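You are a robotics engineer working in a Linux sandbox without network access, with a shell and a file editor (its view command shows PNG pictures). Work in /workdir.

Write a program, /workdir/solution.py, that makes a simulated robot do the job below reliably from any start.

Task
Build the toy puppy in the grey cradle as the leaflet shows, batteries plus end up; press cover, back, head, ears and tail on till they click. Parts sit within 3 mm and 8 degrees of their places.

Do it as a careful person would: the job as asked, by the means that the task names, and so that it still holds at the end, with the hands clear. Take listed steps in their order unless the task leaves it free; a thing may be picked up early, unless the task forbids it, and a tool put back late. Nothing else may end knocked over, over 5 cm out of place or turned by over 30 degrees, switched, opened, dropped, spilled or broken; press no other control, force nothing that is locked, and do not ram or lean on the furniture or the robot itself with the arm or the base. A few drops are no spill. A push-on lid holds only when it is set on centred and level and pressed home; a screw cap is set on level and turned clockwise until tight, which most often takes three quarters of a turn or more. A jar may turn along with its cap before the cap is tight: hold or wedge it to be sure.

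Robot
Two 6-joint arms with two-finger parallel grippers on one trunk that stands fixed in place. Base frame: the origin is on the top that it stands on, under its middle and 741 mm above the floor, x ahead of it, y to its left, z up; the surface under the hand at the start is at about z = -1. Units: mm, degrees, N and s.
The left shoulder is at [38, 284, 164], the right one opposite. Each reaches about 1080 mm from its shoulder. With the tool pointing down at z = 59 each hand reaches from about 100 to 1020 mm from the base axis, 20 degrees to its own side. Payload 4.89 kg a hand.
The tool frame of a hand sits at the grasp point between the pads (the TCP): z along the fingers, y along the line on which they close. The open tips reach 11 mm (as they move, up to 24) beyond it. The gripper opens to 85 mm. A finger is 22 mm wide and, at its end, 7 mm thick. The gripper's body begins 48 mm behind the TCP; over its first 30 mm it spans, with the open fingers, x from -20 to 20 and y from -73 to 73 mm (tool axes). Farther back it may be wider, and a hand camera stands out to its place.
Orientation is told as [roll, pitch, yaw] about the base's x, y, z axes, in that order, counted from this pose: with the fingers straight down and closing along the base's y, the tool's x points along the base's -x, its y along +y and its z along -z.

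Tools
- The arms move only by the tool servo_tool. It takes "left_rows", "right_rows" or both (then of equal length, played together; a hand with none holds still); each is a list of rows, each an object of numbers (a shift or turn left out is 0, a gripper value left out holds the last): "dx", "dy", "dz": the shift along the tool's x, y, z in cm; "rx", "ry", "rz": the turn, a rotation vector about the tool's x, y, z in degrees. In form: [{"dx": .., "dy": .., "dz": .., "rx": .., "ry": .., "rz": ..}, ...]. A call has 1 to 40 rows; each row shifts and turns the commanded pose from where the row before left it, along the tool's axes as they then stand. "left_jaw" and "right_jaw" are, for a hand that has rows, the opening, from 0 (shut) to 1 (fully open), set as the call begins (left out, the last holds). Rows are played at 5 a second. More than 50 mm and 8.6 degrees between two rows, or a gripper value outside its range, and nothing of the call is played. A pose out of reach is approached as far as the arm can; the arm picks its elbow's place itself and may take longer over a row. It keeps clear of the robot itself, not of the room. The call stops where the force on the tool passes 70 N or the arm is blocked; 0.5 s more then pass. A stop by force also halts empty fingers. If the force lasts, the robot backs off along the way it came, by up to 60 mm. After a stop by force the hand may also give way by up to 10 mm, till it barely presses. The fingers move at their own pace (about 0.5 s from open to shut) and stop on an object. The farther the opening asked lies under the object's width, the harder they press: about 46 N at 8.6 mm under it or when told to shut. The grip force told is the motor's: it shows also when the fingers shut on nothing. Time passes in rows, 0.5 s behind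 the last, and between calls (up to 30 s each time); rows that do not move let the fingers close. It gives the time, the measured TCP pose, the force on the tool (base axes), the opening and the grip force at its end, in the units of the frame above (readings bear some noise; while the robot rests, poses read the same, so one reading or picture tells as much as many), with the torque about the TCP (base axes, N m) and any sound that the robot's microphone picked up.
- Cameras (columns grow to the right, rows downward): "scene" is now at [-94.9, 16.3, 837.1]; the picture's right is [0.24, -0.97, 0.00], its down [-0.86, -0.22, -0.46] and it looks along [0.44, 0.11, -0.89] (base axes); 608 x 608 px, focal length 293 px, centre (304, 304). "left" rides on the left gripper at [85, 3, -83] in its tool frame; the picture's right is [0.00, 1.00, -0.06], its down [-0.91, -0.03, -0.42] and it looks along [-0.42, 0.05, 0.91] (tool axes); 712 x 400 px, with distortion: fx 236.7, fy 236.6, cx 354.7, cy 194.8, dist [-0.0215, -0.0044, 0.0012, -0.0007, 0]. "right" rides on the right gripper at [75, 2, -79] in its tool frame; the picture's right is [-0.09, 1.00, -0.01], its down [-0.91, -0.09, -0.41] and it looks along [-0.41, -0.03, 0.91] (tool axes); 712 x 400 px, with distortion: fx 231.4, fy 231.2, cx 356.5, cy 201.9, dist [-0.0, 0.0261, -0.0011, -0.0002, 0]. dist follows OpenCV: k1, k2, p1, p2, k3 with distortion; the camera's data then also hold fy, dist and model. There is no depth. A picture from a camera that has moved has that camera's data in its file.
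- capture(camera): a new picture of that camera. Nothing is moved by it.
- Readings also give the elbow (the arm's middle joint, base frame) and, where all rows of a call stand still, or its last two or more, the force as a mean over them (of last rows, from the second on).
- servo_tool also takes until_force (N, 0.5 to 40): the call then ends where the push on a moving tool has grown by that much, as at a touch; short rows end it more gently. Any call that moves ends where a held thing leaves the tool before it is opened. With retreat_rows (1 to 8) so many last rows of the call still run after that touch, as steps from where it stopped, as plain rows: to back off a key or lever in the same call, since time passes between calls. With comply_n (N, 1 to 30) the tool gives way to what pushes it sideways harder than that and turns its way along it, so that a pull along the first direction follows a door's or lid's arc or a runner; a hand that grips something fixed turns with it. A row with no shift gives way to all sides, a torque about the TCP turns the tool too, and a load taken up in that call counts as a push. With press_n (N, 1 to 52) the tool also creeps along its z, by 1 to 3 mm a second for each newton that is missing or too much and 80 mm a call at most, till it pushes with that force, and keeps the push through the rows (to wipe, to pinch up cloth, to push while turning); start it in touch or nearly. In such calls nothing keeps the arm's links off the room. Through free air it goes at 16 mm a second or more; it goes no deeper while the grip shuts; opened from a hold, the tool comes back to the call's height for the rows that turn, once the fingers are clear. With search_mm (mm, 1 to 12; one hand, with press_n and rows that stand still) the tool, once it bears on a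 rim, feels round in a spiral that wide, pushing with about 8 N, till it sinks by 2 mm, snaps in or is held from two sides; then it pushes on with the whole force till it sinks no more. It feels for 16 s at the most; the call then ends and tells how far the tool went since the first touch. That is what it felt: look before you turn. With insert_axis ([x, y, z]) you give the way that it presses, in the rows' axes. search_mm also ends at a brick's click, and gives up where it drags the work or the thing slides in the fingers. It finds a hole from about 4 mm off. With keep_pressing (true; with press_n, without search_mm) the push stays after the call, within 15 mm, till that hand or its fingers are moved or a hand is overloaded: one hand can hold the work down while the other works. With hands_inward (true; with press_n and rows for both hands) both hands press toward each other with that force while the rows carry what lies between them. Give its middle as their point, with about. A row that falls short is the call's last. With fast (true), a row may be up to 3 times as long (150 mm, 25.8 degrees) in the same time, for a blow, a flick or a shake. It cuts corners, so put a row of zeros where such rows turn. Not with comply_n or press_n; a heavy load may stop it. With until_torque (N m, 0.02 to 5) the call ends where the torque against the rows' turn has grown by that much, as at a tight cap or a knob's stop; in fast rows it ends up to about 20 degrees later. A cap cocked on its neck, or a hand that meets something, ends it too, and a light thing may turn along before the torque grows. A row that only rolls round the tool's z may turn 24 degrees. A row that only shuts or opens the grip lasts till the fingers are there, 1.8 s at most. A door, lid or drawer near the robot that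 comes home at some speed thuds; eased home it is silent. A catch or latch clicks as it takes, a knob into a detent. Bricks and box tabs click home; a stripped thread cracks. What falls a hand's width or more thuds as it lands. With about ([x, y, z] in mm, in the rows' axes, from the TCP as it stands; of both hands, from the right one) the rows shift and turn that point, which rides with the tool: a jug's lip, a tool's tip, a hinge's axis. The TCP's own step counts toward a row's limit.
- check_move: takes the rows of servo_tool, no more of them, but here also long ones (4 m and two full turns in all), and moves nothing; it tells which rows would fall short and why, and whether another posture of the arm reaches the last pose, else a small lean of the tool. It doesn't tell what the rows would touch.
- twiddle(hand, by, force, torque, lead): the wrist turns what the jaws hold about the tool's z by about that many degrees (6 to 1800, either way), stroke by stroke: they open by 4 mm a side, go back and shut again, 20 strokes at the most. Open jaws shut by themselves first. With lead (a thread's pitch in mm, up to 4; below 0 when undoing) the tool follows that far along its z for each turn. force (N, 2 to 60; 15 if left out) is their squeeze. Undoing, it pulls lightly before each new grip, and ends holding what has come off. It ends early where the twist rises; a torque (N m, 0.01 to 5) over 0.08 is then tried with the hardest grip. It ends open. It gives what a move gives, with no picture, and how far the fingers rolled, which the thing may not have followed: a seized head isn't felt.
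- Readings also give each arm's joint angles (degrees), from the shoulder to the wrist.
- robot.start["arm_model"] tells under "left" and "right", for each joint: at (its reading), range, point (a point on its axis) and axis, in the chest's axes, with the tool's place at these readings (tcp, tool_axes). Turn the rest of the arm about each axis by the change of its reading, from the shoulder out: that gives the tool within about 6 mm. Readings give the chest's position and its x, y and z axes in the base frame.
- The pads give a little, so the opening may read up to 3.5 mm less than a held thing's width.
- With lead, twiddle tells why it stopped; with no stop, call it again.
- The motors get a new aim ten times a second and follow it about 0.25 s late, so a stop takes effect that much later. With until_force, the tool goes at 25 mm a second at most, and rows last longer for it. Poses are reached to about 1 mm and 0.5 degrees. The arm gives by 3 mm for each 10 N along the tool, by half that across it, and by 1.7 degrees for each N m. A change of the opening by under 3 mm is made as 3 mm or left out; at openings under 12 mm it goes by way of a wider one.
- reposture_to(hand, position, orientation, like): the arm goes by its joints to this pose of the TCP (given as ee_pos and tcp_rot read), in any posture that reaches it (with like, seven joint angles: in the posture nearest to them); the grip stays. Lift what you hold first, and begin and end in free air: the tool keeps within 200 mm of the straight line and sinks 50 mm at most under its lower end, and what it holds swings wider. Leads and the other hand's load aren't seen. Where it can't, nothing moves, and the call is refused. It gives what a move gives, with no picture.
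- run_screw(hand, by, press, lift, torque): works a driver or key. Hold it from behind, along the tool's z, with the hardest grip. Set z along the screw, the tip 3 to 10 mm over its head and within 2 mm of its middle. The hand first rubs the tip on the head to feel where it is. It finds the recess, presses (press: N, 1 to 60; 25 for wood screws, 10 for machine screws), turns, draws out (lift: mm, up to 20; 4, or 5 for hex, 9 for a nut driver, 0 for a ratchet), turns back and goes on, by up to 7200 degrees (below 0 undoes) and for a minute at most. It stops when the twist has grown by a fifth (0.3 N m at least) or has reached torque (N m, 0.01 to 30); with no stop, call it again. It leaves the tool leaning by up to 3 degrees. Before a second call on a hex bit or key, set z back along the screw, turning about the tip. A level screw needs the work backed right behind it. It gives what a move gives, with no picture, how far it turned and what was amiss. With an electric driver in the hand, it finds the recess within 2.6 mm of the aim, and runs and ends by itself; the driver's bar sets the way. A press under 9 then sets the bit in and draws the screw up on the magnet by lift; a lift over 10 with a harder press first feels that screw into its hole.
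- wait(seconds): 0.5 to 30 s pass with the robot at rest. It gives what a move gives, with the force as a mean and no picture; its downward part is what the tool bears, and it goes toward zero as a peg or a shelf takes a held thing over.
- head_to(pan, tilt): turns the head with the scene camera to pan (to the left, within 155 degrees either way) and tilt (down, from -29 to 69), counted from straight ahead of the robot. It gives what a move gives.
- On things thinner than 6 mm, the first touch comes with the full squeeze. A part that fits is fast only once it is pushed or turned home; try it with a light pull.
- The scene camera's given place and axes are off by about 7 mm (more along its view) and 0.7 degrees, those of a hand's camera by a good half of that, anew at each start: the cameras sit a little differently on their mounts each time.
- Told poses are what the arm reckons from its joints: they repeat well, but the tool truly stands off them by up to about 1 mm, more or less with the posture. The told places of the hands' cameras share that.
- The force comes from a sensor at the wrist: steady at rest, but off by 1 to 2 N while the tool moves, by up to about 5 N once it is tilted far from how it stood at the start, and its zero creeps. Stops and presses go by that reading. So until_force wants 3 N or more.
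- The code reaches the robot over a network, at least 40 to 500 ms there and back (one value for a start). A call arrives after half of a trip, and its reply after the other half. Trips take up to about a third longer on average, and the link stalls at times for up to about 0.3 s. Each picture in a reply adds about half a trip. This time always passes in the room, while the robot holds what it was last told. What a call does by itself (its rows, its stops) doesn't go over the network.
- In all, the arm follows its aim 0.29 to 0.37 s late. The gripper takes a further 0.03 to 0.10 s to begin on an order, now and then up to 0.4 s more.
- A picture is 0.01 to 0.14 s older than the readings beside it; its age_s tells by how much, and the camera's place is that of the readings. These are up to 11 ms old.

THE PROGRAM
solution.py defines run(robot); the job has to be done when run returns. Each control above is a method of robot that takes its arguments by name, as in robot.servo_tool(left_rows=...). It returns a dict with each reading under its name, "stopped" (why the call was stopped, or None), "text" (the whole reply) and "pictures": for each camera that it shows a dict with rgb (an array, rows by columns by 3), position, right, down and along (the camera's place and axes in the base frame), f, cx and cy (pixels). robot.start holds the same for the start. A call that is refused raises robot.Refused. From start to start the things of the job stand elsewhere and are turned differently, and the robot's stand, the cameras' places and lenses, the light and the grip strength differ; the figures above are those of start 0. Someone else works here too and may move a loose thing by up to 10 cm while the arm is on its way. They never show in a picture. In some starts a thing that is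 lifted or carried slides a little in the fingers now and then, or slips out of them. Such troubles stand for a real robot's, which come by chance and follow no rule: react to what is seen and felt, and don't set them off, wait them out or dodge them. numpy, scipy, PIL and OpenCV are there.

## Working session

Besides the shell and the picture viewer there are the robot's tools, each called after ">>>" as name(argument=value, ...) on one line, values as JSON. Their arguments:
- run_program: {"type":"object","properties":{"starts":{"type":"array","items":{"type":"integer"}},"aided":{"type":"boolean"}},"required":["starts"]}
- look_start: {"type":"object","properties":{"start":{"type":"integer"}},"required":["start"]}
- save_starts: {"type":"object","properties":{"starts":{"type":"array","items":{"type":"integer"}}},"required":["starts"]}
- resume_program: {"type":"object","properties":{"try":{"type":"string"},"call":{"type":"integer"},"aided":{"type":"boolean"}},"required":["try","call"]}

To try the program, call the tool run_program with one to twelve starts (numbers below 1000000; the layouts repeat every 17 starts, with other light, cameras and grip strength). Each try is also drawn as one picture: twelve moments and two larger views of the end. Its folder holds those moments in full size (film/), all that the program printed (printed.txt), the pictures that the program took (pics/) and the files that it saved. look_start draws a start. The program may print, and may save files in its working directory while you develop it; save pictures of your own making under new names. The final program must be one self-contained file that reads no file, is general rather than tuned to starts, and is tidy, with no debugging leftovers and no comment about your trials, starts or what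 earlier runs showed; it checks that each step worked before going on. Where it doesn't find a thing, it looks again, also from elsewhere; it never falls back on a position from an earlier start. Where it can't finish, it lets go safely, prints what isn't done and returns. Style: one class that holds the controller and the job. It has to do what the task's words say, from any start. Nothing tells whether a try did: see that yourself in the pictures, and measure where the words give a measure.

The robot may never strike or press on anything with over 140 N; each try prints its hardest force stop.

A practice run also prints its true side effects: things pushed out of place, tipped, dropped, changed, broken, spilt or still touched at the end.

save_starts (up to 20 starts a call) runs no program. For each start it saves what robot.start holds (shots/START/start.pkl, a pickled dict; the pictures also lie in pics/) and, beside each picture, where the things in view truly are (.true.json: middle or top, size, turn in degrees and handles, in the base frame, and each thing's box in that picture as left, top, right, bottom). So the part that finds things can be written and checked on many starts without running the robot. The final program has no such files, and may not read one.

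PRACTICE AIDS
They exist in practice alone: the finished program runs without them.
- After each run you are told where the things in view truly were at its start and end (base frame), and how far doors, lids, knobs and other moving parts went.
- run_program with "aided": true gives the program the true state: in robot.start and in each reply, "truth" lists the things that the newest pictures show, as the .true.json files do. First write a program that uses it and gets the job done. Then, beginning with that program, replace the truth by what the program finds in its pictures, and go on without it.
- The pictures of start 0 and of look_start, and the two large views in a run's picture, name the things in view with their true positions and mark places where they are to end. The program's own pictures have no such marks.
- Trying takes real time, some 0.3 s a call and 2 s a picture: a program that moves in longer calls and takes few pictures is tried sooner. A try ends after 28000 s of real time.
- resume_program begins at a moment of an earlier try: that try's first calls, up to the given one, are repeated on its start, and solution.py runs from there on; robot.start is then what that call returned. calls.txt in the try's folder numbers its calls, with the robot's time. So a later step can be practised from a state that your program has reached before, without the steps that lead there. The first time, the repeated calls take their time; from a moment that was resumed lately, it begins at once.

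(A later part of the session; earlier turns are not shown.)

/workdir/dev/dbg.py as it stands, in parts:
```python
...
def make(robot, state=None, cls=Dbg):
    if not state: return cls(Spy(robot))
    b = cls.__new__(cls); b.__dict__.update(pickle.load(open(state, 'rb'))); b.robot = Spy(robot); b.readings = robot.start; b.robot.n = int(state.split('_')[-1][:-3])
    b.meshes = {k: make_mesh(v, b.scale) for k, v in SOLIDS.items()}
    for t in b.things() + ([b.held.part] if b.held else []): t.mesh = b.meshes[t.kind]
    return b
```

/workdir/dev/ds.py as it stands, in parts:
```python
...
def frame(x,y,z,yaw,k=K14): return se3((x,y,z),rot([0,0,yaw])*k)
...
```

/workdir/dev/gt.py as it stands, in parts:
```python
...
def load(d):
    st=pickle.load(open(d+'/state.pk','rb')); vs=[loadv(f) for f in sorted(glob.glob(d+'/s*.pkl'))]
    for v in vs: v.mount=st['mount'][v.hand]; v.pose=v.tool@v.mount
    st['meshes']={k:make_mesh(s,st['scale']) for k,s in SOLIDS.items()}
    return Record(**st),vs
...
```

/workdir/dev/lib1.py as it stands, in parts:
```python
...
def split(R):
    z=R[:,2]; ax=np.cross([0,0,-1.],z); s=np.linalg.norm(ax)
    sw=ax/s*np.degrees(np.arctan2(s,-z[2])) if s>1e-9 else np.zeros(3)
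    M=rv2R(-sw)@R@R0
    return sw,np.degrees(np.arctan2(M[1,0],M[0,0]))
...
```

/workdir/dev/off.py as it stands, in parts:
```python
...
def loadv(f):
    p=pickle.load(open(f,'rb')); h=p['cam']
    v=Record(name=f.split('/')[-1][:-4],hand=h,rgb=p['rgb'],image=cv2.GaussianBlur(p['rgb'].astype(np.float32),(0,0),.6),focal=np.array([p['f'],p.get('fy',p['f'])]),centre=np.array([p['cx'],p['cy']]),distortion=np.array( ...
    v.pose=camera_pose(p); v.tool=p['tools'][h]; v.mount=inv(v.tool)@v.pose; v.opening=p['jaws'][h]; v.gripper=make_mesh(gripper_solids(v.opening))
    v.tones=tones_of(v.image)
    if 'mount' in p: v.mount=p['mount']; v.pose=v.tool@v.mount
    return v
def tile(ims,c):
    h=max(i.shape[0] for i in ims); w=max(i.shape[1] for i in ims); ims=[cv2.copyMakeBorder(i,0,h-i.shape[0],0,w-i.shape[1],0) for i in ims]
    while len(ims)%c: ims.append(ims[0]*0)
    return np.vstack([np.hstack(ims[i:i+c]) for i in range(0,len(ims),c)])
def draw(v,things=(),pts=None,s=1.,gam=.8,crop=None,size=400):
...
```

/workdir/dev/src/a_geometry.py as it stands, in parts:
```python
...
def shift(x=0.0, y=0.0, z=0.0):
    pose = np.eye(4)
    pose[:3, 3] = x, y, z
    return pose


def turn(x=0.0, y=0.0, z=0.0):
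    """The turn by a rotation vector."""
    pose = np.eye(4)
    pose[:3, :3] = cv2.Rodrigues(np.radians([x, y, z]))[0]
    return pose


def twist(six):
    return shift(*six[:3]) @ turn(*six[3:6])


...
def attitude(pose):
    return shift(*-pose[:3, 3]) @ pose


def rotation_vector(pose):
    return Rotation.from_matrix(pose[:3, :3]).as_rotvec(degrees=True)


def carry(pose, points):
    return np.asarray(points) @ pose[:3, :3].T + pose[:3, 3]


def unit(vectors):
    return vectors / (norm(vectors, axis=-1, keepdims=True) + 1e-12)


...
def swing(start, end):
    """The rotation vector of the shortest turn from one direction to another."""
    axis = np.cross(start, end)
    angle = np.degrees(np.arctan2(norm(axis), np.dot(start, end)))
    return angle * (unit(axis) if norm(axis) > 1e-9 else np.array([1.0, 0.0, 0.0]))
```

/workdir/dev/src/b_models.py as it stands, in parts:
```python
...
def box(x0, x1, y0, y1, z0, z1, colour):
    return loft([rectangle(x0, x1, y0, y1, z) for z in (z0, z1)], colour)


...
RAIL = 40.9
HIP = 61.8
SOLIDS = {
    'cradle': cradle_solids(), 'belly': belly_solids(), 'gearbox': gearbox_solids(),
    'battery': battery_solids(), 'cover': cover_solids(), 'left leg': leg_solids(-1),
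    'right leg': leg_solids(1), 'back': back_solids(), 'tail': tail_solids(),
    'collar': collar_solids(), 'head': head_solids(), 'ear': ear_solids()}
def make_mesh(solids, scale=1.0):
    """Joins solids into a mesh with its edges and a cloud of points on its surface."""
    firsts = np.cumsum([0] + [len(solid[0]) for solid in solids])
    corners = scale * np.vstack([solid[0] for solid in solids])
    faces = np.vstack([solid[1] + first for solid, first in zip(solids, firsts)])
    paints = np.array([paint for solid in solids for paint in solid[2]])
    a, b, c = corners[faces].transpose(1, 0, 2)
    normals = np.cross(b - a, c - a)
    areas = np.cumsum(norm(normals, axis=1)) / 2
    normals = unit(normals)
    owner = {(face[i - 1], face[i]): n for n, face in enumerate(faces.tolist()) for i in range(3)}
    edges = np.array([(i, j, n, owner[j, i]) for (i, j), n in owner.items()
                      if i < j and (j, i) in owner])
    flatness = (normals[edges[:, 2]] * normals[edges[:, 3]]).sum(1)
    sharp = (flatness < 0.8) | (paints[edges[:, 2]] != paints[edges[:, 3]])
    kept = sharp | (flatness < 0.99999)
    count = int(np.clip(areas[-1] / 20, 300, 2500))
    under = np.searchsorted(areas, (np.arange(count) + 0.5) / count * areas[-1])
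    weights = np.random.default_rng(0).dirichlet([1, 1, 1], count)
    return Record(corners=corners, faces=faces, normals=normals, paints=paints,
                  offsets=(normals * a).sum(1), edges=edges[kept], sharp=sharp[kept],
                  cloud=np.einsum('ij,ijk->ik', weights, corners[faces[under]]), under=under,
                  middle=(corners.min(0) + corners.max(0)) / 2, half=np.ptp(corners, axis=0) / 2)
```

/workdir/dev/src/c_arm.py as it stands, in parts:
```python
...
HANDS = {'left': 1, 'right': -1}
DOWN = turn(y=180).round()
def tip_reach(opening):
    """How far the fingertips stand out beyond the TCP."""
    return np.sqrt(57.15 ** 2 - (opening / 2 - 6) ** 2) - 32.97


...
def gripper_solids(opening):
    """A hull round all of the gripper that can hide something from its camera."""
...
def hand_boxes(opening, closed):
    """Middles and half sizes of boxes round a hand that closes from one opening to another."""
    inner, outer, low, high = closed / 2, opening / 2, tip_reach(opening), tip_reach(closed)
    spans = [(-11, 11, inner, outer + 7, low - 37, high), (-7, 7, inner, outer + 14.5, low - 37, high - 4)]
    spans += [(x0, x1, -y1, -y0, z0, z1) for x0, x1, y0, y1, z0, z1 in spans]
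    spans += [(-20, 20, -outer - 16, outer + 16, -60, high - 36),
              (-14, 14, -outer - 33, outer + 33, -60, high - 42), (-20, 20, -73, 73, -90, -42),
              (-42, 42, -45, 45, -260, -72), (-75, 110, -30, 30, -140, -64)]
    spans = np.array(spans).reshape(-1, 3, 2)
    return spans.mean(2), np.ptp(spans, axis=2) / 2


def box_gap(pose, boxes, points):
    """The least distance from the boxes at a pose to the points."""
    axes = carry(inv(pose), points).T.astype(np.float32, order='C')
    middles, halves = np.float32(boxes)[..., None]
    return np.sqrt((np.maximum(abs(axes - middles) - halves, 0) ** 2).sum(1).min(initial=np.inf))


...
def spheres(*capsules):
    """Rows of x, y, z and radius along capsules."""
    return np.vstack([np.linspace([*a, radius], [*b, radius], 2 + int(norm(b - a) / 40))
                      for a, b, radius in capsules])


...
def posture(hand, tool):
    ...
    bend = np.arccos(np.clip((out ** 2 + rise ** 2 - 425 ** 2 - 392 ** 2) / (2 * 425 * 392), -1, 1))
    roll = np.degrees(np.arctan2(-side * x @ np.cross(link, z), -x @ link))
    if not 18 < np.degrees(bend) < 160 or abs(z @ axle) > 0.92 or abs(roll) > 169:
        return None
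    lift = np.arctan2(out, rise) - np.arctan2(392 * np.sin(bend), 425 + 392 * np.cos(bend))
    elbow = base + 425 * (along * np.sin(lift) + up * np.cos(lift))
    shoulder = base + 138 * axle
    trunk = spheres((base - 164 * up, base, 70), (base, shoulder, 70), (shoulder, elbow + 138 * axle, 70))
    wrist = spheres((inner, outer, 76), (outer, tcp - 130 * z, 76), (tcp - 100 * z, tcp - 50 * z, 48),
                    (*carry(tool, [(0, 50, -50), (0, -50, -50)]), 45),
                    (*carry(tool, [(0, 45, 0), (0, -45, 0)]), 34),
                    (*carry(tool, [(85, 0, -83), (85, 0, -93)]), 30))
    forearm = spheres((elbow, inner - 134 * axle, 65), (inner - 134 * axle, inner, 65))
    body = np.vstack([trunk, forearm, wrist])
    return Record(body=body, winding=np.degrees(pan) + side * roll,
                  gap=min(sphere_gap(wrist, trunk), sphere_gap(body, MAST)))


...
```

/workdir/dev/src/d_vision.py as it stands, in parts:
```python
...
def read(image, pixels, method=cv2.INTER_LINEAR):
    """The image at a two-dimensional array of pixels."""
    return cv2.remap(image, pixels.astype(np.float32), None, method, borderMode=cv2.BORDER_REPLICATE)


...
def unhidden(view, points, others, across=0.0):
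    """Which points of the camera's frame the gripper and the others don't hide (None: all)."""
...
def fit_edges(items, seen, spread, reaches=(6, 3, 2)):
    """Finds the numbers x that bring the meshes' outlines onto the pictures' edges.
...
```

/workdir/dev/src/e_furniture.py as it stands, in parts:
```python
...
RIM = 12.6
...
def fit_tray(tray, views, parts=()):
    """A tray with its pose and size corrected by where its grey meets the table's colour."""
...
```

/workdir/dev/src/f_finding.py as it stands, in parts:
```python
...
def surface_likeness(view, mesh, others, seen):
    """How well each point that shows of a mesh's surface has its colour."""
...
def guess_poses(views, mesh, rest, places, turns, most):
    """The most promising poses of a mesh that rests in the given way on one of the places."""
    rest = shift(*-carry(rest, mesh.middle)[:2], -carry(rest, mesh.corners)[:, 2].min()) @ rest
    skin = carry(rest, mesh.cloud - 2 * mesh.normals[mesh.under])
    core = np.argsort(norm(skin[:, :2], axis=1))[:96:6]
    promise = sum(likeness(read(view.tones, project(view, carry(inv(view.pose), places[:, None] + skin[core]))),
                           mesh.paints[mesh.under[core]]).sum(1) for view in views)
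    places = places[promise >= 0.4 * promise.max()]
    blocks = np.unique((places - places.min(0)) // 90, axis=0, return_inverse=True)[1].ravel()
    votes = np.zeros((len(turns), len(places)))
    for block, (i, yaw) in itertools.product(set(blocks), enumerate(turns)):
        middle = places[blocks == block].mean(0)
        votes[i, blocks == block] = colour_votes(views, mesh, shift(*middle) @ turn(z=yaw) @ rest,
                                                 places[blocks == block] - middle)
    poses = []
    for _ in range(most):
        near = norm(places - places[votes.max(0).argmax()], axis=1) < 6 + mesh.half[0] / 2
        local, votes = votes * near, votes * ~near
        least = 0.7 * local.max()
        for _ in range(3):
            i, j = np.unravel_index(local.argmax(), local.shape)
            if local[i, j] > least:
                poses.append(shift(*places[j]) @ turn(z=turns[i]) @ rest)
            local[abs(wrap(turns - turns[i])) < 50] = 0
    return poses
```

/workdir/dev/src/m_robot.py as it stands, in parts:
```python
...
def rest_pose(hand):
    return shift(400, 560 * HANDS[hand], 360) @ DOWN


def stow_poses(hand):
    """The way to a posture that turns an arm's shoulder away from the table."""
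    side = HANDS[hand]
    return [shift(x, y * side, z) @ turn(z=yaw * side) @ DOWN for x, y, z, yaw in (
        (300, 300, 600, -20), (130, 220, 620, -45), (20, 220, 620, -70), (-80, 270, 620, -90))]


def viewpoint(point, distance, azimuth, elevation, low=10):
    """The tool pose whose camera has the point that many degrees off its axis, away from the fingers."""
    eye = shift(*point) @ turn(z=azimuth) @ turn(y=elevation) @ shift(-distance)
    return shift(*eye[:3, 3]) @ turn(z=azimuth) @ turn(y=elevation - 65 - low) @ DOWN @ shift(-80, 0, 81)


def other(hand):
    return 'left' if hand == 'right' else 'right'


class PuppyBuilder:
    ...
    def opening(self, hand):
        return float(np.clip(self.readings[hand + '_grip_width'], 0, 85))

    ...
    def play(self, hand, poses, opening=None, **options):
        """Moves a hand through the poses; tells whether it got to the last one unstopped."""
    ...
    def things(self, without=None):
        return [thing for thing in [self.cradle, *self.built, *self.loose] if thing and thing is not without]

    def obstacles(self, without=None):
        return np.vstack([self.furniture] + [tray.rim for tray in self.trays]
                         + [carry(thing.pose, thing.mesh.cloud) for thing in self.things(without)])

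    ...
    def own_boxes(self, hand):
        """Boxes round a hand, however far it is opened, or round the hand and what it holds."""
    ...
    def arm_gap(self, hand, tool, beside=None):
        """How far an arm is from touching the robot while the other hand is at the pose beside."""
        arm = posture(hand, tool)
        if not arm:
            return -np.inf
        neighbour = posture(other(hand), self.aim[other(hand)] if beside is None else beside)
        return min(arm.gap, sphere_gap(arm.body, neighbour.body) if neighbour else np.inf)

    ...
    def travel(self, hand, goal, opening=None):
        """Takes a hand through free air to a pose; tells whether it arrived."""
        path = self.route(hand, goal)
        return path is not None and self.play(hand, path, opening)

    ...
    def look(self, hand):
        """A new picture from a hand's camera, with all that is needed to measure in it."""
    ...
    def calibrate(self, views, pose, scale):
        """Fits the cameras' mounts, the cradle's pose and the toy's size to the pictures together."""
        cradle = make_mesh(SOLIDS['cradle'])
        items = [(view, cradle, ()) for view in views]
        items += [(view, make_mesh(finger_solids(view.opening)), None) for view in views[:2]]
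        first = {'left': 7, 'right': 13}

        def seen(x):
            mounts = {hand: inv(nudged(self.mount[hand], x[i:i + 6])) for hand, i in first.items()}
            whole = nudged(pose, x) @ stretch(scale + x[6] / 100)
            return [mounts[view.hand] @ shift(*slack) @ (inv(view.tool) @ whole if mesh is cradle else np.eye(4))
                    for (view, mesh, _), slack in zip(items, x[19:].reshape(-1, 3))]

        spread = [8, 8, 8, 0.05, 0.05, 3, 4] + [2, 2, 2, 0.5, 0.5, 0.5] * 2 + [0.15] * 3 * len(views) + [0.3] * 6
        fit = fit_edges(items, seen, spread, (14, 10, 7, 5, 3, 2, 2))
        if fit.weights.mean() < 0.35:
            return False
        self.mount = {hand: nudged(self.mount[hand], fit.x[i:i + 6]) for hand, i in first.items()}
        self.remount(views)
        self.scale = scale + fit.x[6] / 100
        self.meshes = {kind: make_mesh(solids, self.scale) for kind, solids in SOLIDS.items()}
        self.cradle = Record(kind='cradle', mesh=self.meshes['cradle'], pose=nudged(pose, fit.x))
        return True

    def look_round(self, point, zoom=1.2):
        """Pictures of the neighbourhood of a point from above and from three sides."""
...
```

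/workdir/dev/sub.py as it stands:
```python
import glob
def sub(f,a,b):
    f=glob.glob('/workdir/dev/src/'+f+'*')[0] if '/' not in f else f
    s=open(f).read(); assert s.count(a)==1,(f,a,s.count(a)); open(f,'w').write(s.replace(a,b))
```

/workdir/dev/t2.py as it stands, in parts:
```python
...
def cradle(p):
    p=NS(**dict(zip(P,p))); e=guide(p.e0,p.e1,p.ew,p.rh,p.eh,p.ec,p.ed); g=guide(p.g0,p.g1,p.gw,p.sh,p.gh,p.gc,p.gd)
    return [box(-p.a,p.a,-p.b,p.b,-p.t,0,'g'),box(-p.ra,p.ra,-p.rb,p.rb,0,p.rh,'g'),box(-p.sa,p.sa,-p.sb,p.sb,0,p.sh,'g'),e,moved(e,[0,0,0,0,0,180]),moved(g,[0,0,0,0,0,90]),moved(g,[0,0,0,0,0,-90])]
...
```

```bash
cd /workdir; ls shots | tr '\n' ' '; grep -rhoE "stopped[^{]{0,200}" runs/*/printed.txt runs/*/log.txt | sed -E 's/[0-9.]+/N/g; s/left|right/H/g' | cut -c1-230| sort | uniq -c | sort -rn | head -20
```

```text
0 1 10 11 12 13 14 15 16 17 18 19 2 20 21 24 27 3 34 35 4 5 6 7 8 9      14 stopped in row N (H hand): the force on the tool changed by as much as was asked; the commanded pose now lies on the row's line, as far along as the tool got t N 
     14 stopped in row N (H hand)': "the force on the tool changed by as much as was asked; the commanded pose now lies on the row's line, as far along as the tool got"}
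     10 stopped in row N (H hand): FORCE; the commanded pose now lies on the row's line, as far along as the tool got 
      7 stopped in row N (H hand): the force on the tool changed by as much as was asked; the 
      3 stopped in row N (H hand): the force on the tool changed by as much as was asked; the commanded pose now lies on the row's line, as far along as the tool got [] [-N, -N, N, N, N, N, -N
      3 stopped in row N (H hand): the force on the tool changed by as much as was asked; the  
      2 stopped in row N (H hand): the force on the tool passed its limit at N N (the readings are from after the stop); the commanded pose is now the measured one [] [-N, -N, N, N, N, N, -N
      2 stopped in row N (H hand): the force on the tool changed by as much as was asked; the commanded pose now lies on the row's line, as far along as the tool got [] [N, -N, N, N, N, N, -N
      1 stopped': None, 'time': N, 'H_ee_pos': [N, N, N], 'H_tcp_rot': [-N, N, N], 'H_contact_force': [N, N, N], 'H_mean force': [N, N, N], 'H_wrist_torque': [N, 
      1 stopped': None, 'text': 'every row is in reach', 'every row is in reach': '', 'pictures': 
      1 stopped': None, 'text': 'H hand would fall short: row N (row N: the arm would meet the other arm; short by N mm and N degrees; no clear posture reaches the last pose from here; it does with the tool
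      1 stopped': None, 'text': "H hand would fall short: row N (row N: the arm would meet the robot's body; short by N mm and N degrees; no clear posture reaches the last pose from here; it does with the t
      1 stopped', 'text', 'taken', 'truth', 'pictures'])
      1 stopped in row N (H hand): the held thing H the tool; the commanded pose is now the measured one [] [-N, -N, N, N, N, N, -N] t N
      1 stopped in row N (H hand): the force on the tool changed by as much as was asked; the commanded pose now lies on the row's line, as far along as the tool got [] [N, N, N, N, N, N, N]
      1 stopped in row N (H hand): the force on the tool changed by as much as was asked; the commanded pose now lies on the row's line, as far along as the tool got [] [N, N, N, N, N, N, N
      1 stopped in row N (H hand): the force on the tool changed by as much as was asked; the commanded pose now lies on the row's line, as far along as the tool got [] [N, -N, N, N, N, N, N]
      1 stopped in row N (H hand): the force on the tool changed by as much as was asked; the commanded pose now lies on the row's line, as far along as the tool got [] [N, -N, N, N, N, N, N
      1 stopped in row N (H hand): the force on the tool changed by as much as was asked; the c 
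```

```bash
cd /workdir; cp -r dev/src dev/src_v1; cat > dev/src/g_parts.py <<'E'


# ---------------------------------------------------------------- the kit and its leaflet

def grips(points, depths, yaws, width, penalty=0.0, roll=0):
    """Where the pads may bear on a part and how far the tips then reach past; the first are the best."""
    return [Record(point=np.array(point), axes=turn(z=yaw) @ turn(x=roll), depth=depth, width=width,
                   penalty=penalty + 1.5 * i + j)
            for (i, point), (j, depth), yaw in itertools.product(enumerate(points), enumerate(depths), yaws)]


def kind(period, entry, holds, spare=(), crown=None, outward=0):
    """What the builder knows of a sort of part.

    period: the turn after which it looks the same; entry: how far above its place it meets its seat;
    spare: grips that only serve to move it; crown: where to press on it, if it clicks;
    outward: the side from which it has to come.
    """
    return Record(period=period, entry=entry, grips=holds, spare=list(spare), crown=crown, outward=outward)


def leg_kind(outward):
    return kind(360, 14, grips([(0, 0, HIP)], (6, 3.5, 2), ALONG, 30),
                grips([(0, -3.1 * outward, HIP)], (9, 5), ACROSS, 18.2), outward=outward)


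TILTS = 0, 12, -12, 25, -25, 38, -38, 50, -50
ROUND = 20
ACROSS, ALONG, AROUND = (0, 180), (90, -90), range(0, 360, ROUND)
KINDS = {
    'belly': kind(360, 14, grips([(-5, 0, 25), (-28, 0, 23), (28, 0, 23)], (8, 4), ACROSS, 58)
                  + grips([(0, 0, 33)], (9, 5), ALONG, 43, 9)),
    'gearbox': kind(360, 37, grips([(0, 2.2, 58)], (14, 8), ACROSS, 39.9)),
    'battery': kind(ROUND, 34, grips([(0, 0, 45)], (8, 5, 2), AROUND, 14.2),
                    grips([(0, 0, 25), (0, 0, 10)], (8, 5, 2), ACROSS, 14.2)),
    'cover': kind(180, 16, grips([(0, 0, 13)], (9, 5, 2), ACROSS, 40) + grips([(0, 0, 13)], (9, 5, 2), ALONG, 23),
                  crown=(0, 0, 19)),
    'left leg': leg_kind(1),
    'right leg': leg_kind(-1),
    'back': kind(360, 7, grips([(0, 0, 38), (-20, 0, 38), (20, 0, 38)], (14, 7), ACROSS, 58),
                 grips([(55, 0, 74)], (8, 4), ALONG, 14, 5), (0, 0, 62)),
    'tail': kind(360, 8, grips([(0, 0, 9)], (6, 3), ACROSS, 18.4) + grips([(-0.5, 0, 15)], (4,), ACROSS, 17, 6),
                 grips([(0, 0, 9)], (6, 3), AROUND, 18.4, 1), (-13, 0, 47)),
    'collar': kind(ROUND, 22, grips([(0, 0, 7)], (5, 2.5, 1), AROUND, 34)),
    'head': kind(360, 12, grips([(0, 0, 23)], (10, 5), ACROSS, 54),
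                 grips([(-3, 0, 25.9)], (5, -4), ACROSS, 51.8, 3, 90)
                 + grips([(-3, 0, 25.9)], (5, -4), ACROSS, 51.8, 3, -90), (3, 0, 52)),
    'ear': kind(180, 7, grips([(0, 0, 9)], (6, 3), ALONG, 13) + grips([(0, 0, 15)], (3.5,), ALONG, 12.3, 5)
                + grips([(0, 0, 9)], (6, 3, 1.5), ACROSS, 20.8, 6), crown=(0, 0, 30))}

LEAFLET = [Record(name=name, base=base, place=np.array(place)) for name, base, place in (
    ('belly', 'cradle', (0, 0, RAIL)), ('gearbox', 'belly', (17.4, -2, 4.8)),
    ('battery', 'belly', (-63, 8.6, 3.5)), ('battery', 'belly', (-63, -8.6, 3.5)),
    ('cover', 'belly', (-63, 0, 37.7)),
    ('left leg', 'belly', (52, 35.6, -40.3)), ('left leg', 'belly', (-52, 35.6, -40.3)),
    ('right leg', 'belly', (52, -35.6, -40.3)), ('right leg', 'belly', (-52, -35.6, -40.3)),
    ('back', 'belly', (0, 0, 30)), ('tail', 'back', (-60, 0, 62)), ('collar', 'back', (55, 0, 62)),
    ('head', 'back', (55, 0, 72)), ('ear', 'head', (-3, 13, 44.9)), ('ear', 'head', (-3, -13, 44.9)))]
E
grep -n "gearbox" dev/fit2_gearbox.txt | head -3; grep -E "PLAN gearbox" -A14 runs/013_start7/log.txt | grep -E "PLAN|fit|HEI" | cut -c1-150;  grep -E "TRUTH" runs/013_start7/log.txt | head -2; grep -E "gearbox" runs/013_start7/log.txt | tail -2 | cut -c1-150
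cat > /tmp/v.py <<'E'
exec(open('dev/gt.py').read())
ims=[]
for d in ('runs/013_start11','runs/013_start7'):
  for n in (25,26,27,29):
    v=loadv(d+'/s%03d.pkl'%n); r=v.raw
    P=[p for k,p in r['things'] if k=='gearbox']; P=P[0] if P else r['tools'][r['held'][0]]@r['held'][2]
    ims.append(draw(v,crop=(carry(P,(0,0,40)),75),size=300))
cv2.imwrite('/tmp/a.jpg',tile(ims,4))
E
python3 /tmp/v.py
```

```text
PLAN gearbox [ 215.1 -259.1   -1.4] [  0.    0.  -78.6] right cost -1.3 [ 0.   2.3 69.8] lean [0. 0.] yaw 0.0 False 60.40352934941648
   fit gearbox ['s024'] x [-0.43  0.09  0.    0.    0.   -0.23] doubt [0.11 0.09 0.   0.   0.   0.19] e 0.37 c 0.92 slack [0. 0. 0.] [0. 0. 0.]
   fit gearbox ['s025'] x [0.27 0.49 0.   0.   0.   0.09] doubt [0.08 0.06 0.   0.   0.   0.14] e 0.36 c 0.92 slack [0. 0. 0.] [0. 0. 0.]
TRUTH [('belly shell', [292.0, 127.0, 67.0], -92.0, 0, [45.0, 89.0])]
TRUTH [('tested gearbox', [291.0, 145.0, 93.0], 178.0, 0, [51.0, 135.0])]
   fit gearbox ['s028', 's029'] x [ 1.2  -1.4   1.92  0.05 -0.18  0.32] doubt [0.24 0.17 0.2  0.21 0.39 0.18] e 0.38 c 0.91 slack [-0.8  0.3  0.2] [-0
TRUTH [('tested gearbox', [291.0, 145.0, 93.0], 178.0, 0, [51.0, 135.0])]
```

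View /tmp/a.jpg

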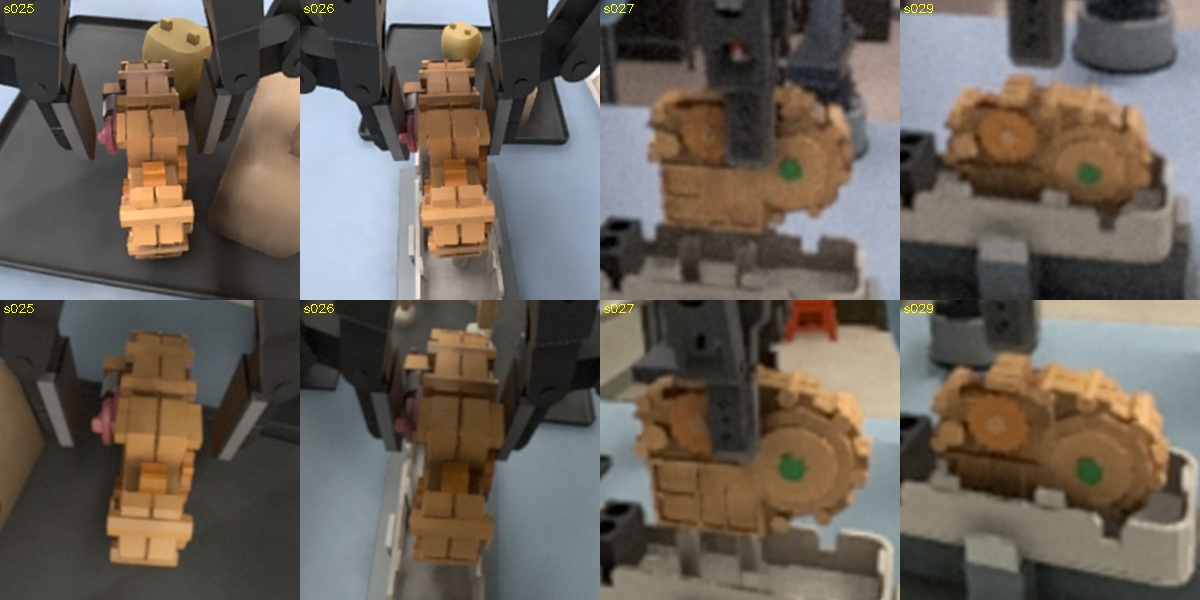

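```bash
cd /workdir; cat > /tmp/e.py <<'E'
exec(open('/workdir/dev/sub.py').read())
# hand boxes, arm limbs
sub('c_',"""    spans = [(-11, 11, inner, outer + 7, low - 37, high), (-7, 7, inner, outer + 14.5, low - 37, high - 4)]
""","""    spans = [(-11, 11, inner, outer + 7, low - 37, high), (-6.5, 6.5, inner, outer + 12.5, low - 37, high - 4.5),
             (-6.5, 6.5, inner, outer + 14.5, low - 37, high - 7)]
""")
sub('c_',"""    spans += [(-20, 20, -outer - 16, outer + 16, -60, high - 36),
              (-14, 14, -outer - 33, outer + 33, -60, high - 42), (-20, 20, -73, 73, -90, -42),""",
"""    spans += [(-20, 20, -outer - 16, outer + 16, -60, high - 36),
              (-14, 14, -outer - 33, outer + 33, -60, high - 42), (-20, 20, -73, 73, -90, -42),""")
sub('c_',"""    wrist = spheres((inner, outer, 76), (outer, tcp - 130 * z, 76), (tcp - 100 * z, tcp - 50 * z, 48),""",
"""    wrist = spheres((inner, outer, 76), (outer, tcp - 130 * z, 76), (tcp - 100 * z, tcp - 50 * z, 48),""")
sub('c_',"""    return Record(body=body, winding""","""    return Record(body=body, limb=np.vstack([forearm, wrist[:4]]), winding""")
sub('b_',"""                  middle=(corners.min(0) + corners.max(0)) / 2, half=np.ptp(corners, axis=0) / 2)
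""","""                  middle=(corners.min(0) + corners.max(0)) / 2, half=np.ptp(corners, axis=0) / 2)


def make_meshes(scale):
    \"\"\"The kit's meshes, each with its bulk: the points that a hand has to keep clear of.\"\"\"
    meshes = {name: make_mesh(solids, scale) for name, solids in SOLIDS.items()}
    block = make_mesh([box(-46.5, 45, -17.7, 22.2, 0, 75, 'orange')], scale)
    for name, mesh in meshes.items():
        mesh.bulk = np.vstack([mesh.cloud, block.cloud]) if name == 'gearbox' else mesh.cloud
    return meshes


def rests(mesh):
    \"\"\"The attitudes in which a mesh stays lying: upright, on its ends, on its sides, upside down.\"\"\"
    found = [np.eye(4)]
    steps = np.linspace(-0.6, 0.6, 61)
    cone = unit(np.stack(np.meshgrid(steps, steps, [1.0]), -1).reshape(-1, 3))
    for side in turn(y=90), turn(y=-90), turn(x=90), turn(x=-90), turn(y=180):
        lowest = cone[((mesh.cloud.mean(0) - mesh.corners) @ side[:3, :3].T @ cone.T).max(0).argmin()]
        if lowest[2] > 0.87:
            found.append(turn(*swing(lowest, (0, 0, 1))) @ side)
    return found


def standing(mesh, rest):
    \"\"\"The pose at which a mesh in that attitude stands on the origin.\"\"\"
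    return shift(*-carry(rest, mesh.middle)[:2], -carry(rest, mesh.corners)[:, 2].min()) @ rest
""")
sub('f_',"""    rest = shift(*-carry(rest, mesh.middle)[:2], -carry(rest, mesh.corners)[:, 2].min()) @ rest
""","""    rest = standing(mesh, rest)
""")
sub('m_',"self.meshes = {kind: make_mesh(solids, self.scale) for kind, solids in SOLIDS.items()}","self.meshes = make_meshes(self.scale)")
sub('m_',"[carry(thing.pose, thing.mesh.cloud) for thing in self.things(without)]","[carry(thing.pose, thing.mesh.bulk) for thing in self.things(without)]")
sub('/workdir/dev/gt.py',"{k:make_mesh(s,st['scale']) for k,s in SOLIDS.items()}","make_meshes(st['scale'])")
sub('/workdir/dev/dbg.py',"{k: make_mesh(v, b.scale) for k, v in SOLIDS.items()}","make_meshes(b.scale)")
E
python3 /tmp/e.py; cat > /tmp/r.py <<'E'
exec(open('dev/off.py').read())
for k,m in make_meshes(1).items(): print(k,[r[2,:3].round(2).tolist() for r in rests(m)[1:]])
E
python3 /tmp/r.py
```

```text
cradle [[0.0, 0.94, -0.34], [0.0, -0.94, -0.34], [-0.0, 0.0, -1.0]]
belly [[0.0, 1.0, 0.0], [0.0, -1.0, 0.0], [-0.0, -0.21, -0.98]]
gearbox [[0.06, 1.0, 0.02], [0.1, -0.99, 0.04], [-0.16, 0.0, -0.99]]
battery [[-0.99, -0.16, 0.0], [0.89, -0.46, 0.0], [-0.46, 0.89, 0.0], [-0.45, -0.89, 0.0]]
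cover [[-1.0, 0.0, 0.0], [1.0, 0.0, 0.0], [0.0, 1.0, 0.0], [0.0, -1.0, 0.0], [-0.0, 0.0, -1.0]]
left leg [[0.02, 1.0, 0.02], [-0.02, -1.0, -0.08]]
right leg [[-0.02, 1.0, -0.08], [0.02, -1.0, 0.02]]
back [[0.0, 1.0, 0.0], [0.0, -1.0, 0.0]]
tail [[0.06, 1.0, -0.08], [0.06, -1.0, -0.08]]
collar [[-0.94, -0.34, 0.0], [0.94, -0.34, 0.0], [-0.34, 0.94, 0.0], [-0.12, -0.99, 0.0], [-0.0, 0.0, -1.0]]
head [[1.0, 0.0, 0.0], [-0.37, 0.93, 0.04], [-0.37, -0.93, 0.04], [-0.3, 0.0, -0.95]]
ear [[-1.0, 0.0, -0.1], [1.0, 0.0, -0.1]]
```

```bash
cd /workdir; python3 - <<'E'
exec(open('/workdir/dev/sub.py').read())
s=open('dev/src/b_models.py').read()
s=s[:s.index("def make_meshes")]+'''def make_meshes(scale):
    """The kit's meshes, each with its bulk: the points that a hand has to keep clear of."""
    meshes = {name: make_mesh(solids, scale) for name, solids in SOLIDS.items()}
    block = make_mesh([box(-46.5, 45, -17.7, 22.2, 0, 75, 'orange')], scale)
    for name, mesh in meshes.items():
        mesh.bulk = np.vstack([mesh.cloud, block.cloud if name == 'gearbox' else mesh.corners])
    return meshes


def standing(mesh, rest):
    """The pose at which a mesh in the given attitude stands on the origin."""
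    return shift(*-carry(rest, mesh.middle)[:2], -carry(rest, mesh.bulk)[:, 2].min()) @ rest


def middle_of(thing):
    return carry(thing.pose, thing.mesh.middle)
'''
open('dev/src/b_models.py','w').write(s)
open('dev/src/g_parts.py','a').write('''

def rests(name, mesh):
    """The attitudes in which a part may lie, from upright to upside down."""
    sides = [turn(y=90), turn(y=-90), turn(x=90), turn(x=-90)][::{360: 1, 180: 2, ROUND: 4}[KINDS[name].period]]
    steps = np.linspace(-0.6, 0.6, 41)
    cone = unit(np.stack(np.meshgrid(steps, steps, [1.0]), -1).reshape(-1, 3))
    found = [np.eye(4)]
    for side in sides + ([] if name == 'collar' else [turn(y=180)]):
        found.append(side)
        settled = cone[(carry(side, mesh.cloud.mean(0) - mesh.bulk) @ cone.T).max(0).argmin()]
        if 0.87 < settled[2] < 0.99 and KINDS[name].period != ROUND:
            found.append(turn(*swing(settled, (0, 0, 1))) @ side)
    return found


def upright(pose):
    return pose[2, 2] > 0.85


def turns_of(name, mesh, rest):
    """The turns about the vertical at which to look for a part."""
    return np.arange(0, KINDS[name].period if upright(rest) else 360, np.clip(500 // mesh.half[0], 6, ROUND))
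''')
E
cat > dev/src/n_seeing.py <<'E'

    # ---- finding and measuring parts

    def screens(self, view, thing):
        """What may hide a thing in a view."""
        sight = np.linspace(middle_of(thing), view.pose[:3, 3], 12)
        near = [screen for screen in self.things(thing) + ([self.held.part] if self.held else [])
                if screen is not thing and norm(sight - middle_of(screen), axis=1).min()
                < norm(thing.mesh.half) + norm(screen.mesh.half)]
        hand = other(view.hand)
        if self.held and self.held.hand == hand:
            near.append(Record(mesh=make_mesh(gripper_solids(self.opening(hand))), pose=self.tool(hand)))
        return near

    def measure(self, views, part, spread, pivot=None, anchors=(), reaches=(6, 4, 3, 2)):
        """Fits a part to the views, moving it about the pivot; the anchors tie the views to the world.

        Gives its pose, how well edges and colours match, and the slack: how the world is displaced
        as the first view's arm reckons.
        """
        centre = shift(*middle_of(part))
        pivot = centre if pivot is None else pivot
        pairs = list(itertools.product([part, *anchors], range(len(views))))

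        def unpack(x):
            slacks = [centre @ twist(six) @ inv(centre) for six in x[6:].reshape(-1, 6)]
            pose = pivot @ twist(x) @ inv(pivot) @ part.pose
            return pose, slacks, inv(slacks[0]) @ pose if self.held and self.held.part is part else pose

        def seen(x):
            _, slacks, pose = unpack(x)
            return [inv(views[i].pose) @ slacks[i] @ (pose if thing is part else thing.pose) for thing, i in pairs]

        items = [(views[i], thing.mesh, self.screens(views[i], thing)) for thing, i in pairs]
        loose = [0.6, 0.6, 0.6, 0.1, 0.1, 0.1] if anchors else [0] * 6
        fit = fit_edges(items, seen, [*spread, *loose * len(views)], reaches)
        pose, slacks, _ = unpack(fit.x)
        own = fit.weights[fit.items < len(views)]
        skin = np.concatenate([surface_likeness(*item, at) for item, at in zip(items[:len(views)], seen(fit.x))])
        edges, colours = own.sum() / (len(own) + 5), skin.sum() / (len(skin) + 2)
        return Record(pose=pose, slack=slacks[0], x=fit.x[:6], edges=edges, colours=colours,
                      match=edges * np.sqrt(colours), exposed=min(len(own), len(skin)) > 25)

    def leeway(self, part, sideways, upward, tilt, yaw):
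        featureless = KINDS[part.kind].period == ROUND and upright(part.pose)
        return [sideways, sideways, upward, tilt, tilt, 0 if featureless else yaw]

    def floor(self, points):
        """The height of the table, a tray or the cradle's plate under the points."""
        plates = [(tray.pose, tray.half, 4) for tray in self.trays]
        plates += [(self.cradle.pose, self.cradle.mesh.half[:2], 7)] if self.cradle else []
        return self.table + sum(height * (abs(carry(inv(pose), points)[..., :2]) < half).all(-1)
                                for pose, half, height in plates)

    def free_places(self, centre, reach, step, margin):
        """Points of the floor round a centre where nothing stands within the margin."""
        steps = np.arange(-reach, reach + 1, step)
        places = carry(centre, np.stack(np.meshgrid(steps, steps, [0.0]), -1).reshape(-1, 3))
        places[:, 2] = self.floor(places)
        obstacles = self.obstacles()
        raised = obstacles[obstacles[:, 2] > self.table + RIM + 0.5]
        return places[KDTree(raised[:, :2]).query(places[:, :2])[0] > margin]

    def candidates(self, views, name, centre, reach, most, attitudes=(np.eye(4),)):
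        """Fitted guesses at where a part of that name lies."""
        mesh, found = self.meshes[name], []
        places = self.free_places(centre, reach, 4.5 if mesh.half[0] > 30 else 3, 3)
        for rest in attitudes if len(places) else ():
            for pose in guess_poses(views, mesh, rest, places, turns_of(name, mesh, rest), most):
                part = Record(kind=name, mesh=mesh, pose=pose)
                spread = self.leeway(part, 3, 0.3, 0, 30) if upright(rest) else self.leeway(part, 3, 1.5, 4, 30)
                part.fit = self.measure(views, part, spread, reaches=(6, 4, 3, 3, 2))
                part.pose = part.fit.pose
                found.append(part)
        return [part for part in found if not self.clashes(part)]

    def clashes(self, part):
        """Whether a part would lie inside a known thing."""
        gaps = KDTree(self.obstacles(part)).query(carry(part.pose, part.mesh.cloud))[0]
        return np.mean(gaps < 4) > 0.25

    def find(self, views, wanted, centre, reach, least=PLAUSIBLE, fallen=False):
        """Adds those of the wanted parts that show in the views to the known ones."""
        wanted = sorted(wanted, key=lambda name: (name == 'cover', -norm(self.meshes[name].half).round()))
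        for _, alike in itertools.groupby(wanted, lambda name: name.split()[-1]):
            alike, found = list(alike), []
            for name in sorted(set(alike)):
                attitudes = rests(name, self.meshes[name])[:None if fallen else 1]
                found += self.candidates(views, name, centre, reach, 2 + len(alike), attitudes)
            for part in sorted(found, key=lambda part: -part.fit.match * (1 + 0.05 * upright(part.pose))):
                if part.kind in alike and part.fit.match > least and not self.clashes(part):
                    alike.remove(part.kind)
                    self.loose.append(part)

    def missing(self):
        names = [step.name for step in LEAFLET]
        for part in self.loose + self.built + ([self.held.part] if self.held else []):
            names.remove(part.kind)
        return names

    def forget(self, part):
        self.loose = [thing for thing in self.loose if thing is not part]
        self.built = [thing for thing in self.built if thing is not part]

    def take_stock(self):
        """Finds the kit: the big parts lie in one tray and the small ones in the other."""
        big = [name for name in self.missing() if self.meshes[name].half[0] > 30]
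        views = [self.look_round(carry(tray.pose, (0, 0, 28))) for tray in self.trays]
        backs = [max((part.fit.match for part in self.candidates(seen, 'back', tray.pose, tray.half.max(), 2)), default=0)
                 for seen, tray in zip(views, self.trays)]
        for i, (seen, tray) in enumerate(zip(views, self.trays)):
            wanted = [name for name in self.missing() if (name in big) == (i == np.argmax(backs))]
            self.find(seen, wanted, tray.pose, tray.half.max())
            self.trays[i] = fit_tray(tray, seen, self.things())

    def survey(self, spot, least=CONVINCING):
        """Looks round a spot, forgets the parts that have left it and finds the missing ones that lie there."""
        views = self.look_round(np.array([*spot[:2], self.table + 28]))
        if len(views) < 2:
            return
        for part in self.loose + [part for part in self.built if not self.locked(part)]:
            if norm((middle_of(part) - spot)[:2]) < 170:
                fit = self.measure(views, part, self.leeway(part, 2, 0.3, 0.3, 8))
                if fit.exposed and fit.match < PLAUSIBLE:
                    self.forget(part)
        self.find(views, self.missing(), shift(*spot), 135, least, fallen=True)

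    def search(self, name):
        """Looks for a missing part all over the table, beginning where the last trouble was."""
        spots = [np.array([x, self.cradle.pose[1, 3] / 2 + y, 0]) for x in (170, 410) for y in range(-480, 481, 240)]
        spots = sorted(spots + [tray.pose[:3, 3] for tray in self.trays], key=lambda spot: norm(spot - self.spot))
        for spot, least in [(spot, CONVINCING) for spot in spots] + [(self.spot, PLAUSIBLE)]:
            self.survey(spot, least)
            if any(part.kind == name for part in self.loose):
                return
        raise LookupError(f'the {name} was not found')

E
cat > dev/src/o_planning.py <<'E'
    # ---- choosing grips

    def holds(self, part, choices):
        """The ways to hold a part as it lies, each with the tool's pose in the part's frame."""
        for grip in choices:
            x, y, z = (part.pose @ grip.axes)[2, :3]
            width, point = self.scale * grip.width, self.scale * grip.point
            for tilt, aside in itertools.product(TILTS, (0, 4, -4, 7, -7)) if abs(y) < 0.5 else ():
                tool = (shift(*point) @ grip.axes @ turn(y=np.degrees(np.arctan2(x, z)) + tilt) @ DOWN
                        @ shift(aside, 0, grip.depth - tip_reach(width)))
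                yield Record(tool=tool, point=point, width=width,
                             cost=grip.penalty + abs(tilt) / 12 + aside ** 2 / 25 + 8 * abs(y))

    def reaches(self, hand, tool, rise, beside):
        return all(self.arm_gap(hand, shift(z=z) @ tool, beside) > 6 for z in (0, rise / 2, rise))

    def shaft_room(self, tool, width, play, obstacles):
        """The room round a hand that comes straight down to a pose and there closes its play."""
        return min(self.room(shift(z=z) @ tool, hand_boxes(width + play, width), obstacles) for z in (0, 22))

    def first_fit(self, hand, hold, targets, obstacles):
        """The handiest of the poses at which a part that is held in that way can be let go."""
        for target in sorted(targets, key=lambda target: (target @ hold.tool)[0, 0]):
            tool = target @ hold.tool
            if (tool[2, 2] < -0.4 and self.reaches(hand, tool, 90, rest_pose(other(hand)))
                    and self.shaft_room(tool, hold.width, 7, obstacles) > 1):
                return target
        return None

    def plan(self, part, choices, targets):
        """The best hand and hold for taking a part to one of the target poses, or None."""
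        obstacles, best = self.obstacles(part), Record(cost=np.inf)
        options = [(hold.cost - side * part.pose[1, 3] / 200 + self.misgiving(part.pose @ hold.tool), hand, hold)
                   for hold in self.holds(part, choices) for hand, side in HANDS.items()]
        for cost, hand, hold in sorted(options, key=lambda option: option[0]):
            pick = part.pose @ hold.tool
            if cost >= best.cost or not self.reaches(hand, pick, 115, stow_poses(other(hand))[-1]):
                continue
            stow = not self.reaches(hand, pick, 115, rest_pose(other(hand)))
            room = self.shaft_room(pick, hold.width, 5, obstacles)
            cost += 5 * stow + 0.6 * max(0, 8 - room) + 3 * max(0, 3 - room)
            if (room > 1 and cost < best.cost
                    and box_gap(hold.tool, hand_boxes(hold.width + 5, hold.width + 5), part.mesh.bulk) > 1.5):
                target = self.first_fit(hand, hold, targets, obstacles)
                if target is not None:
                    best = Record(cost=cost, part=part, hand=hand, hold=hold, stow=stow, target=target)
        if best.cost == np.inf:
            return None
        pick, width = part.pose @ best.hold.tool, best.hold.width
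        best.opening = width + next((play for play in (18, 12, 7)
                                     if self.shaft_room(pick, width, 1.4 * play, obstacles) > 1), 5)
        return best

    def misgiving(self, tool):
        """A penalty for grips like those that have failed."""
        return sum(4 * np.exp(-norm((tool - failed)[:3, 3]) / 8 - norm(rotation_vector(inv(tool) @ failed)) / 25)
                   for failed in self.failed_grips)

    def spare_places(self, part, rest):
        """Poses with room all round at which a part can be set down in the given attitude."""
        obstacles, radius = self.obstacles(part), norm(part.mesh.half)
        places = self.free_places(self.cradle.pose, 400, 20, 0)
        places = places[(places[:, 0] > 190) & (places[:, 0] < self.cradle.pose[0, 3] + 130) & (abs(places[:, 1]) < 450)]
        low = KDTree(obstacles[:, :2]).query(places[:, :2])[0] - radius
        high = KDTree(obstacles[obstacles[:, 2] > self.table + 35, :2]).query(places[:, :2])[0]
        from_base = np.hypot(places[:, 0] - 60, abs(places[:, 1]) - 420)
        merit = (3 * np.minimum(low, 25) + np.minimum(high, 110) + np.minimum(from_base, 340) / 2
                 - norm(places - part.pose[:3, 3], axis=1) / 20)
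        poses = []
        for _ in range(4):
            place = places[np.argmax(merit - 1e3 * (low < 3))]
            merit[norm(places - place, axis=1) < 70] = -np.inf
            poses.append([shift(*place) @ turn(z=yaw) @ standing(part.mesh, rest) for yaw in range(0, 360, 30)])
        return poses

    def plan_aside(self, part):
        """A plan for setting a part down with room round it, and nearer upright if it has fallen."""
        attitudes, sort = rests(part.kind, part.mesh), KINDS[part.kind]
        now = np.argmax([rest[2, :3] @ part.pose[2, :3] for rest in attitudes])
        for rest in attitudes[:max(now, 1)]:
            for targets in self.spare_places(part, rest):
                if plan := self.plan(part, sort.grips + sort.spare, targets):
                    return plan
        return None

    def plan_step(self, step):
        """A plan for a step, or else for a move that will make it possible; and which of the two it is."""
        parts = [part for part in self.loose if part.kind == step.name]
        plans = [self.plan(part, KINDS[step.name].grips, self.seats(step)) for part in parts if upright(part.pose)]
        if any(plans):
            return min(filter(None, plans), key=lambda plan: plan.cost), True
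        near = KDTree(np.vstack([carry(part.pose, part.mesh.cloud) for part in parts]))
        gaps = [near.query(carry(part.pose, part.mesh.cloud))[0].min() for part in self.loose]
        for i in np.argsort(gaps):
            if gaps[i] < 70 and (plan := self.plan_aside(self.loose[i])):
                return plan, False
        raise RuntimeError('there is no way to grip it')

    def clear_above(self, tool, boxes):
        """The lowest pose straight above a pose at which the boxes are clear of everything."""
        obstacles = self.obstacles()
        while self.room(tool, boxes, obstacles) < 20:
            tool = shift(z=5) @ tool
        return tool

    def seats(self, step):
        """The poses, alike to the eye, in which a part sits where the leaflet shows it."""
        base = next(thing for thing in [self.cradle, *self.built] if thing.kind == step.base)
        return [base.pose @ shift(*self.scale * step.place) @ turn(z=yaw)
                for yaw in range(0, 360, KINDS[step.name].period)]

    def watch(self, hand, part):
        """A picture in which a free hand sees as much as it can of a part that the other hand holds."""
        point, obstacles, options = carry(part.pose, part.mesh.middle * [1, 1, 0.5]), self.obstacles(), []
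        holder = self.tool(other(hand))
        own = unit(point - (holder @ self.mount[other(hand)])[:3, 3])
        skin = carry(part.pose, part.mesh.cloud[::len(part.mesh.cloud) // 100])
        for azimuth, elevation in itertools.product(range(0, 360, 15), (30, 45, 60)):
            for distance in (170, 200, 240, 290):
                tool = viewpoint(point, distance, azimuth, elevation)
                if (all(self.arm_gap(hand, tool, shift(z=z) @ holder) > 12 for z in (0, -50, 40))
                        and self.room(tool, self.own_boxes(hand), obstacles) > 20):
                    view = Record(hand=hand, pose=tool @ self.mount[hand], mount=self.mount[hand],
                                  gripper=self.open_gripper)
                    shown = unhidden(view, carry(inv(view.pose), skin), self.screens(view, part)).mean()
                    apart = norm(np.cross(own, unit(point - view.pose[:3, 3])))
                    options.append((shown * apart * (0.5 + abs(view.pose[:3, 2] @ holder[:3, 1])) / distance, tool))
                    break
        for _, tool in sorted(options, key=lambda option: -option[0])[:8]:
            if self.travel(hand, tool, 76):
                return self.look(hand)
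        return None

E
OMP_NUM_THREADS=1 python3 - <<'E'
import glob,pickle,numpy as np
R=[r for f in glob.glob('/workdir/runs/*/rec.pk') for r in pickle.load(open(f,'rb'))]
for k in sorted({r[1] for r in R}):
    m=lambda c:np.sort([r[4]*r[5]**.5 for r in R if r[1]==k and c(r)]).round(2)
    print(k,m(lambda r:r[2])[:5],m(lambda r:not r[2] and not r[3])[-4:])
E
```

```text
back [0.42 0.47 0.48 0.49 0.5 ] [0.09 0.12 0.13 0.14]
battery [0.26 0.27 0.31 0.31 0.32] [0.12 0.12 0.12 0.18]
belly [0.33 0.34 0.35 0.38 0.39] [0.05 0.06 0.06 0.11]
collar [0.32 0.35 0.38 0.41 0.41] [0.04 0.05 0.06 0.08]
cover [0.38 0.38 0.38 0.38 0.39] [0.24 0.24 0.25 0.25]
ear [0.33 0.4  0.4  0.44 0.45] [0.13 0.13 0.15 0.15]
gearbox [0.27 0.27 0.3  0.31 0.32] [0.1  0.1  0.12 0.16]
head [0.36 0.4  0.42 0.42 0.42] [0.06 0.07 0.1 ]
left leg [0.25 0.3  0.3  0.33 0.35] [0.09 0.1  0.11 0.12]
right leg [0.29 0.29 0.29 0.32 0.35] [0.09 0.1  0.11 0.12]
tail [0.48 0.48 0.49 0.53 0.53] [0.2  0.2  0.2  0.21]
```

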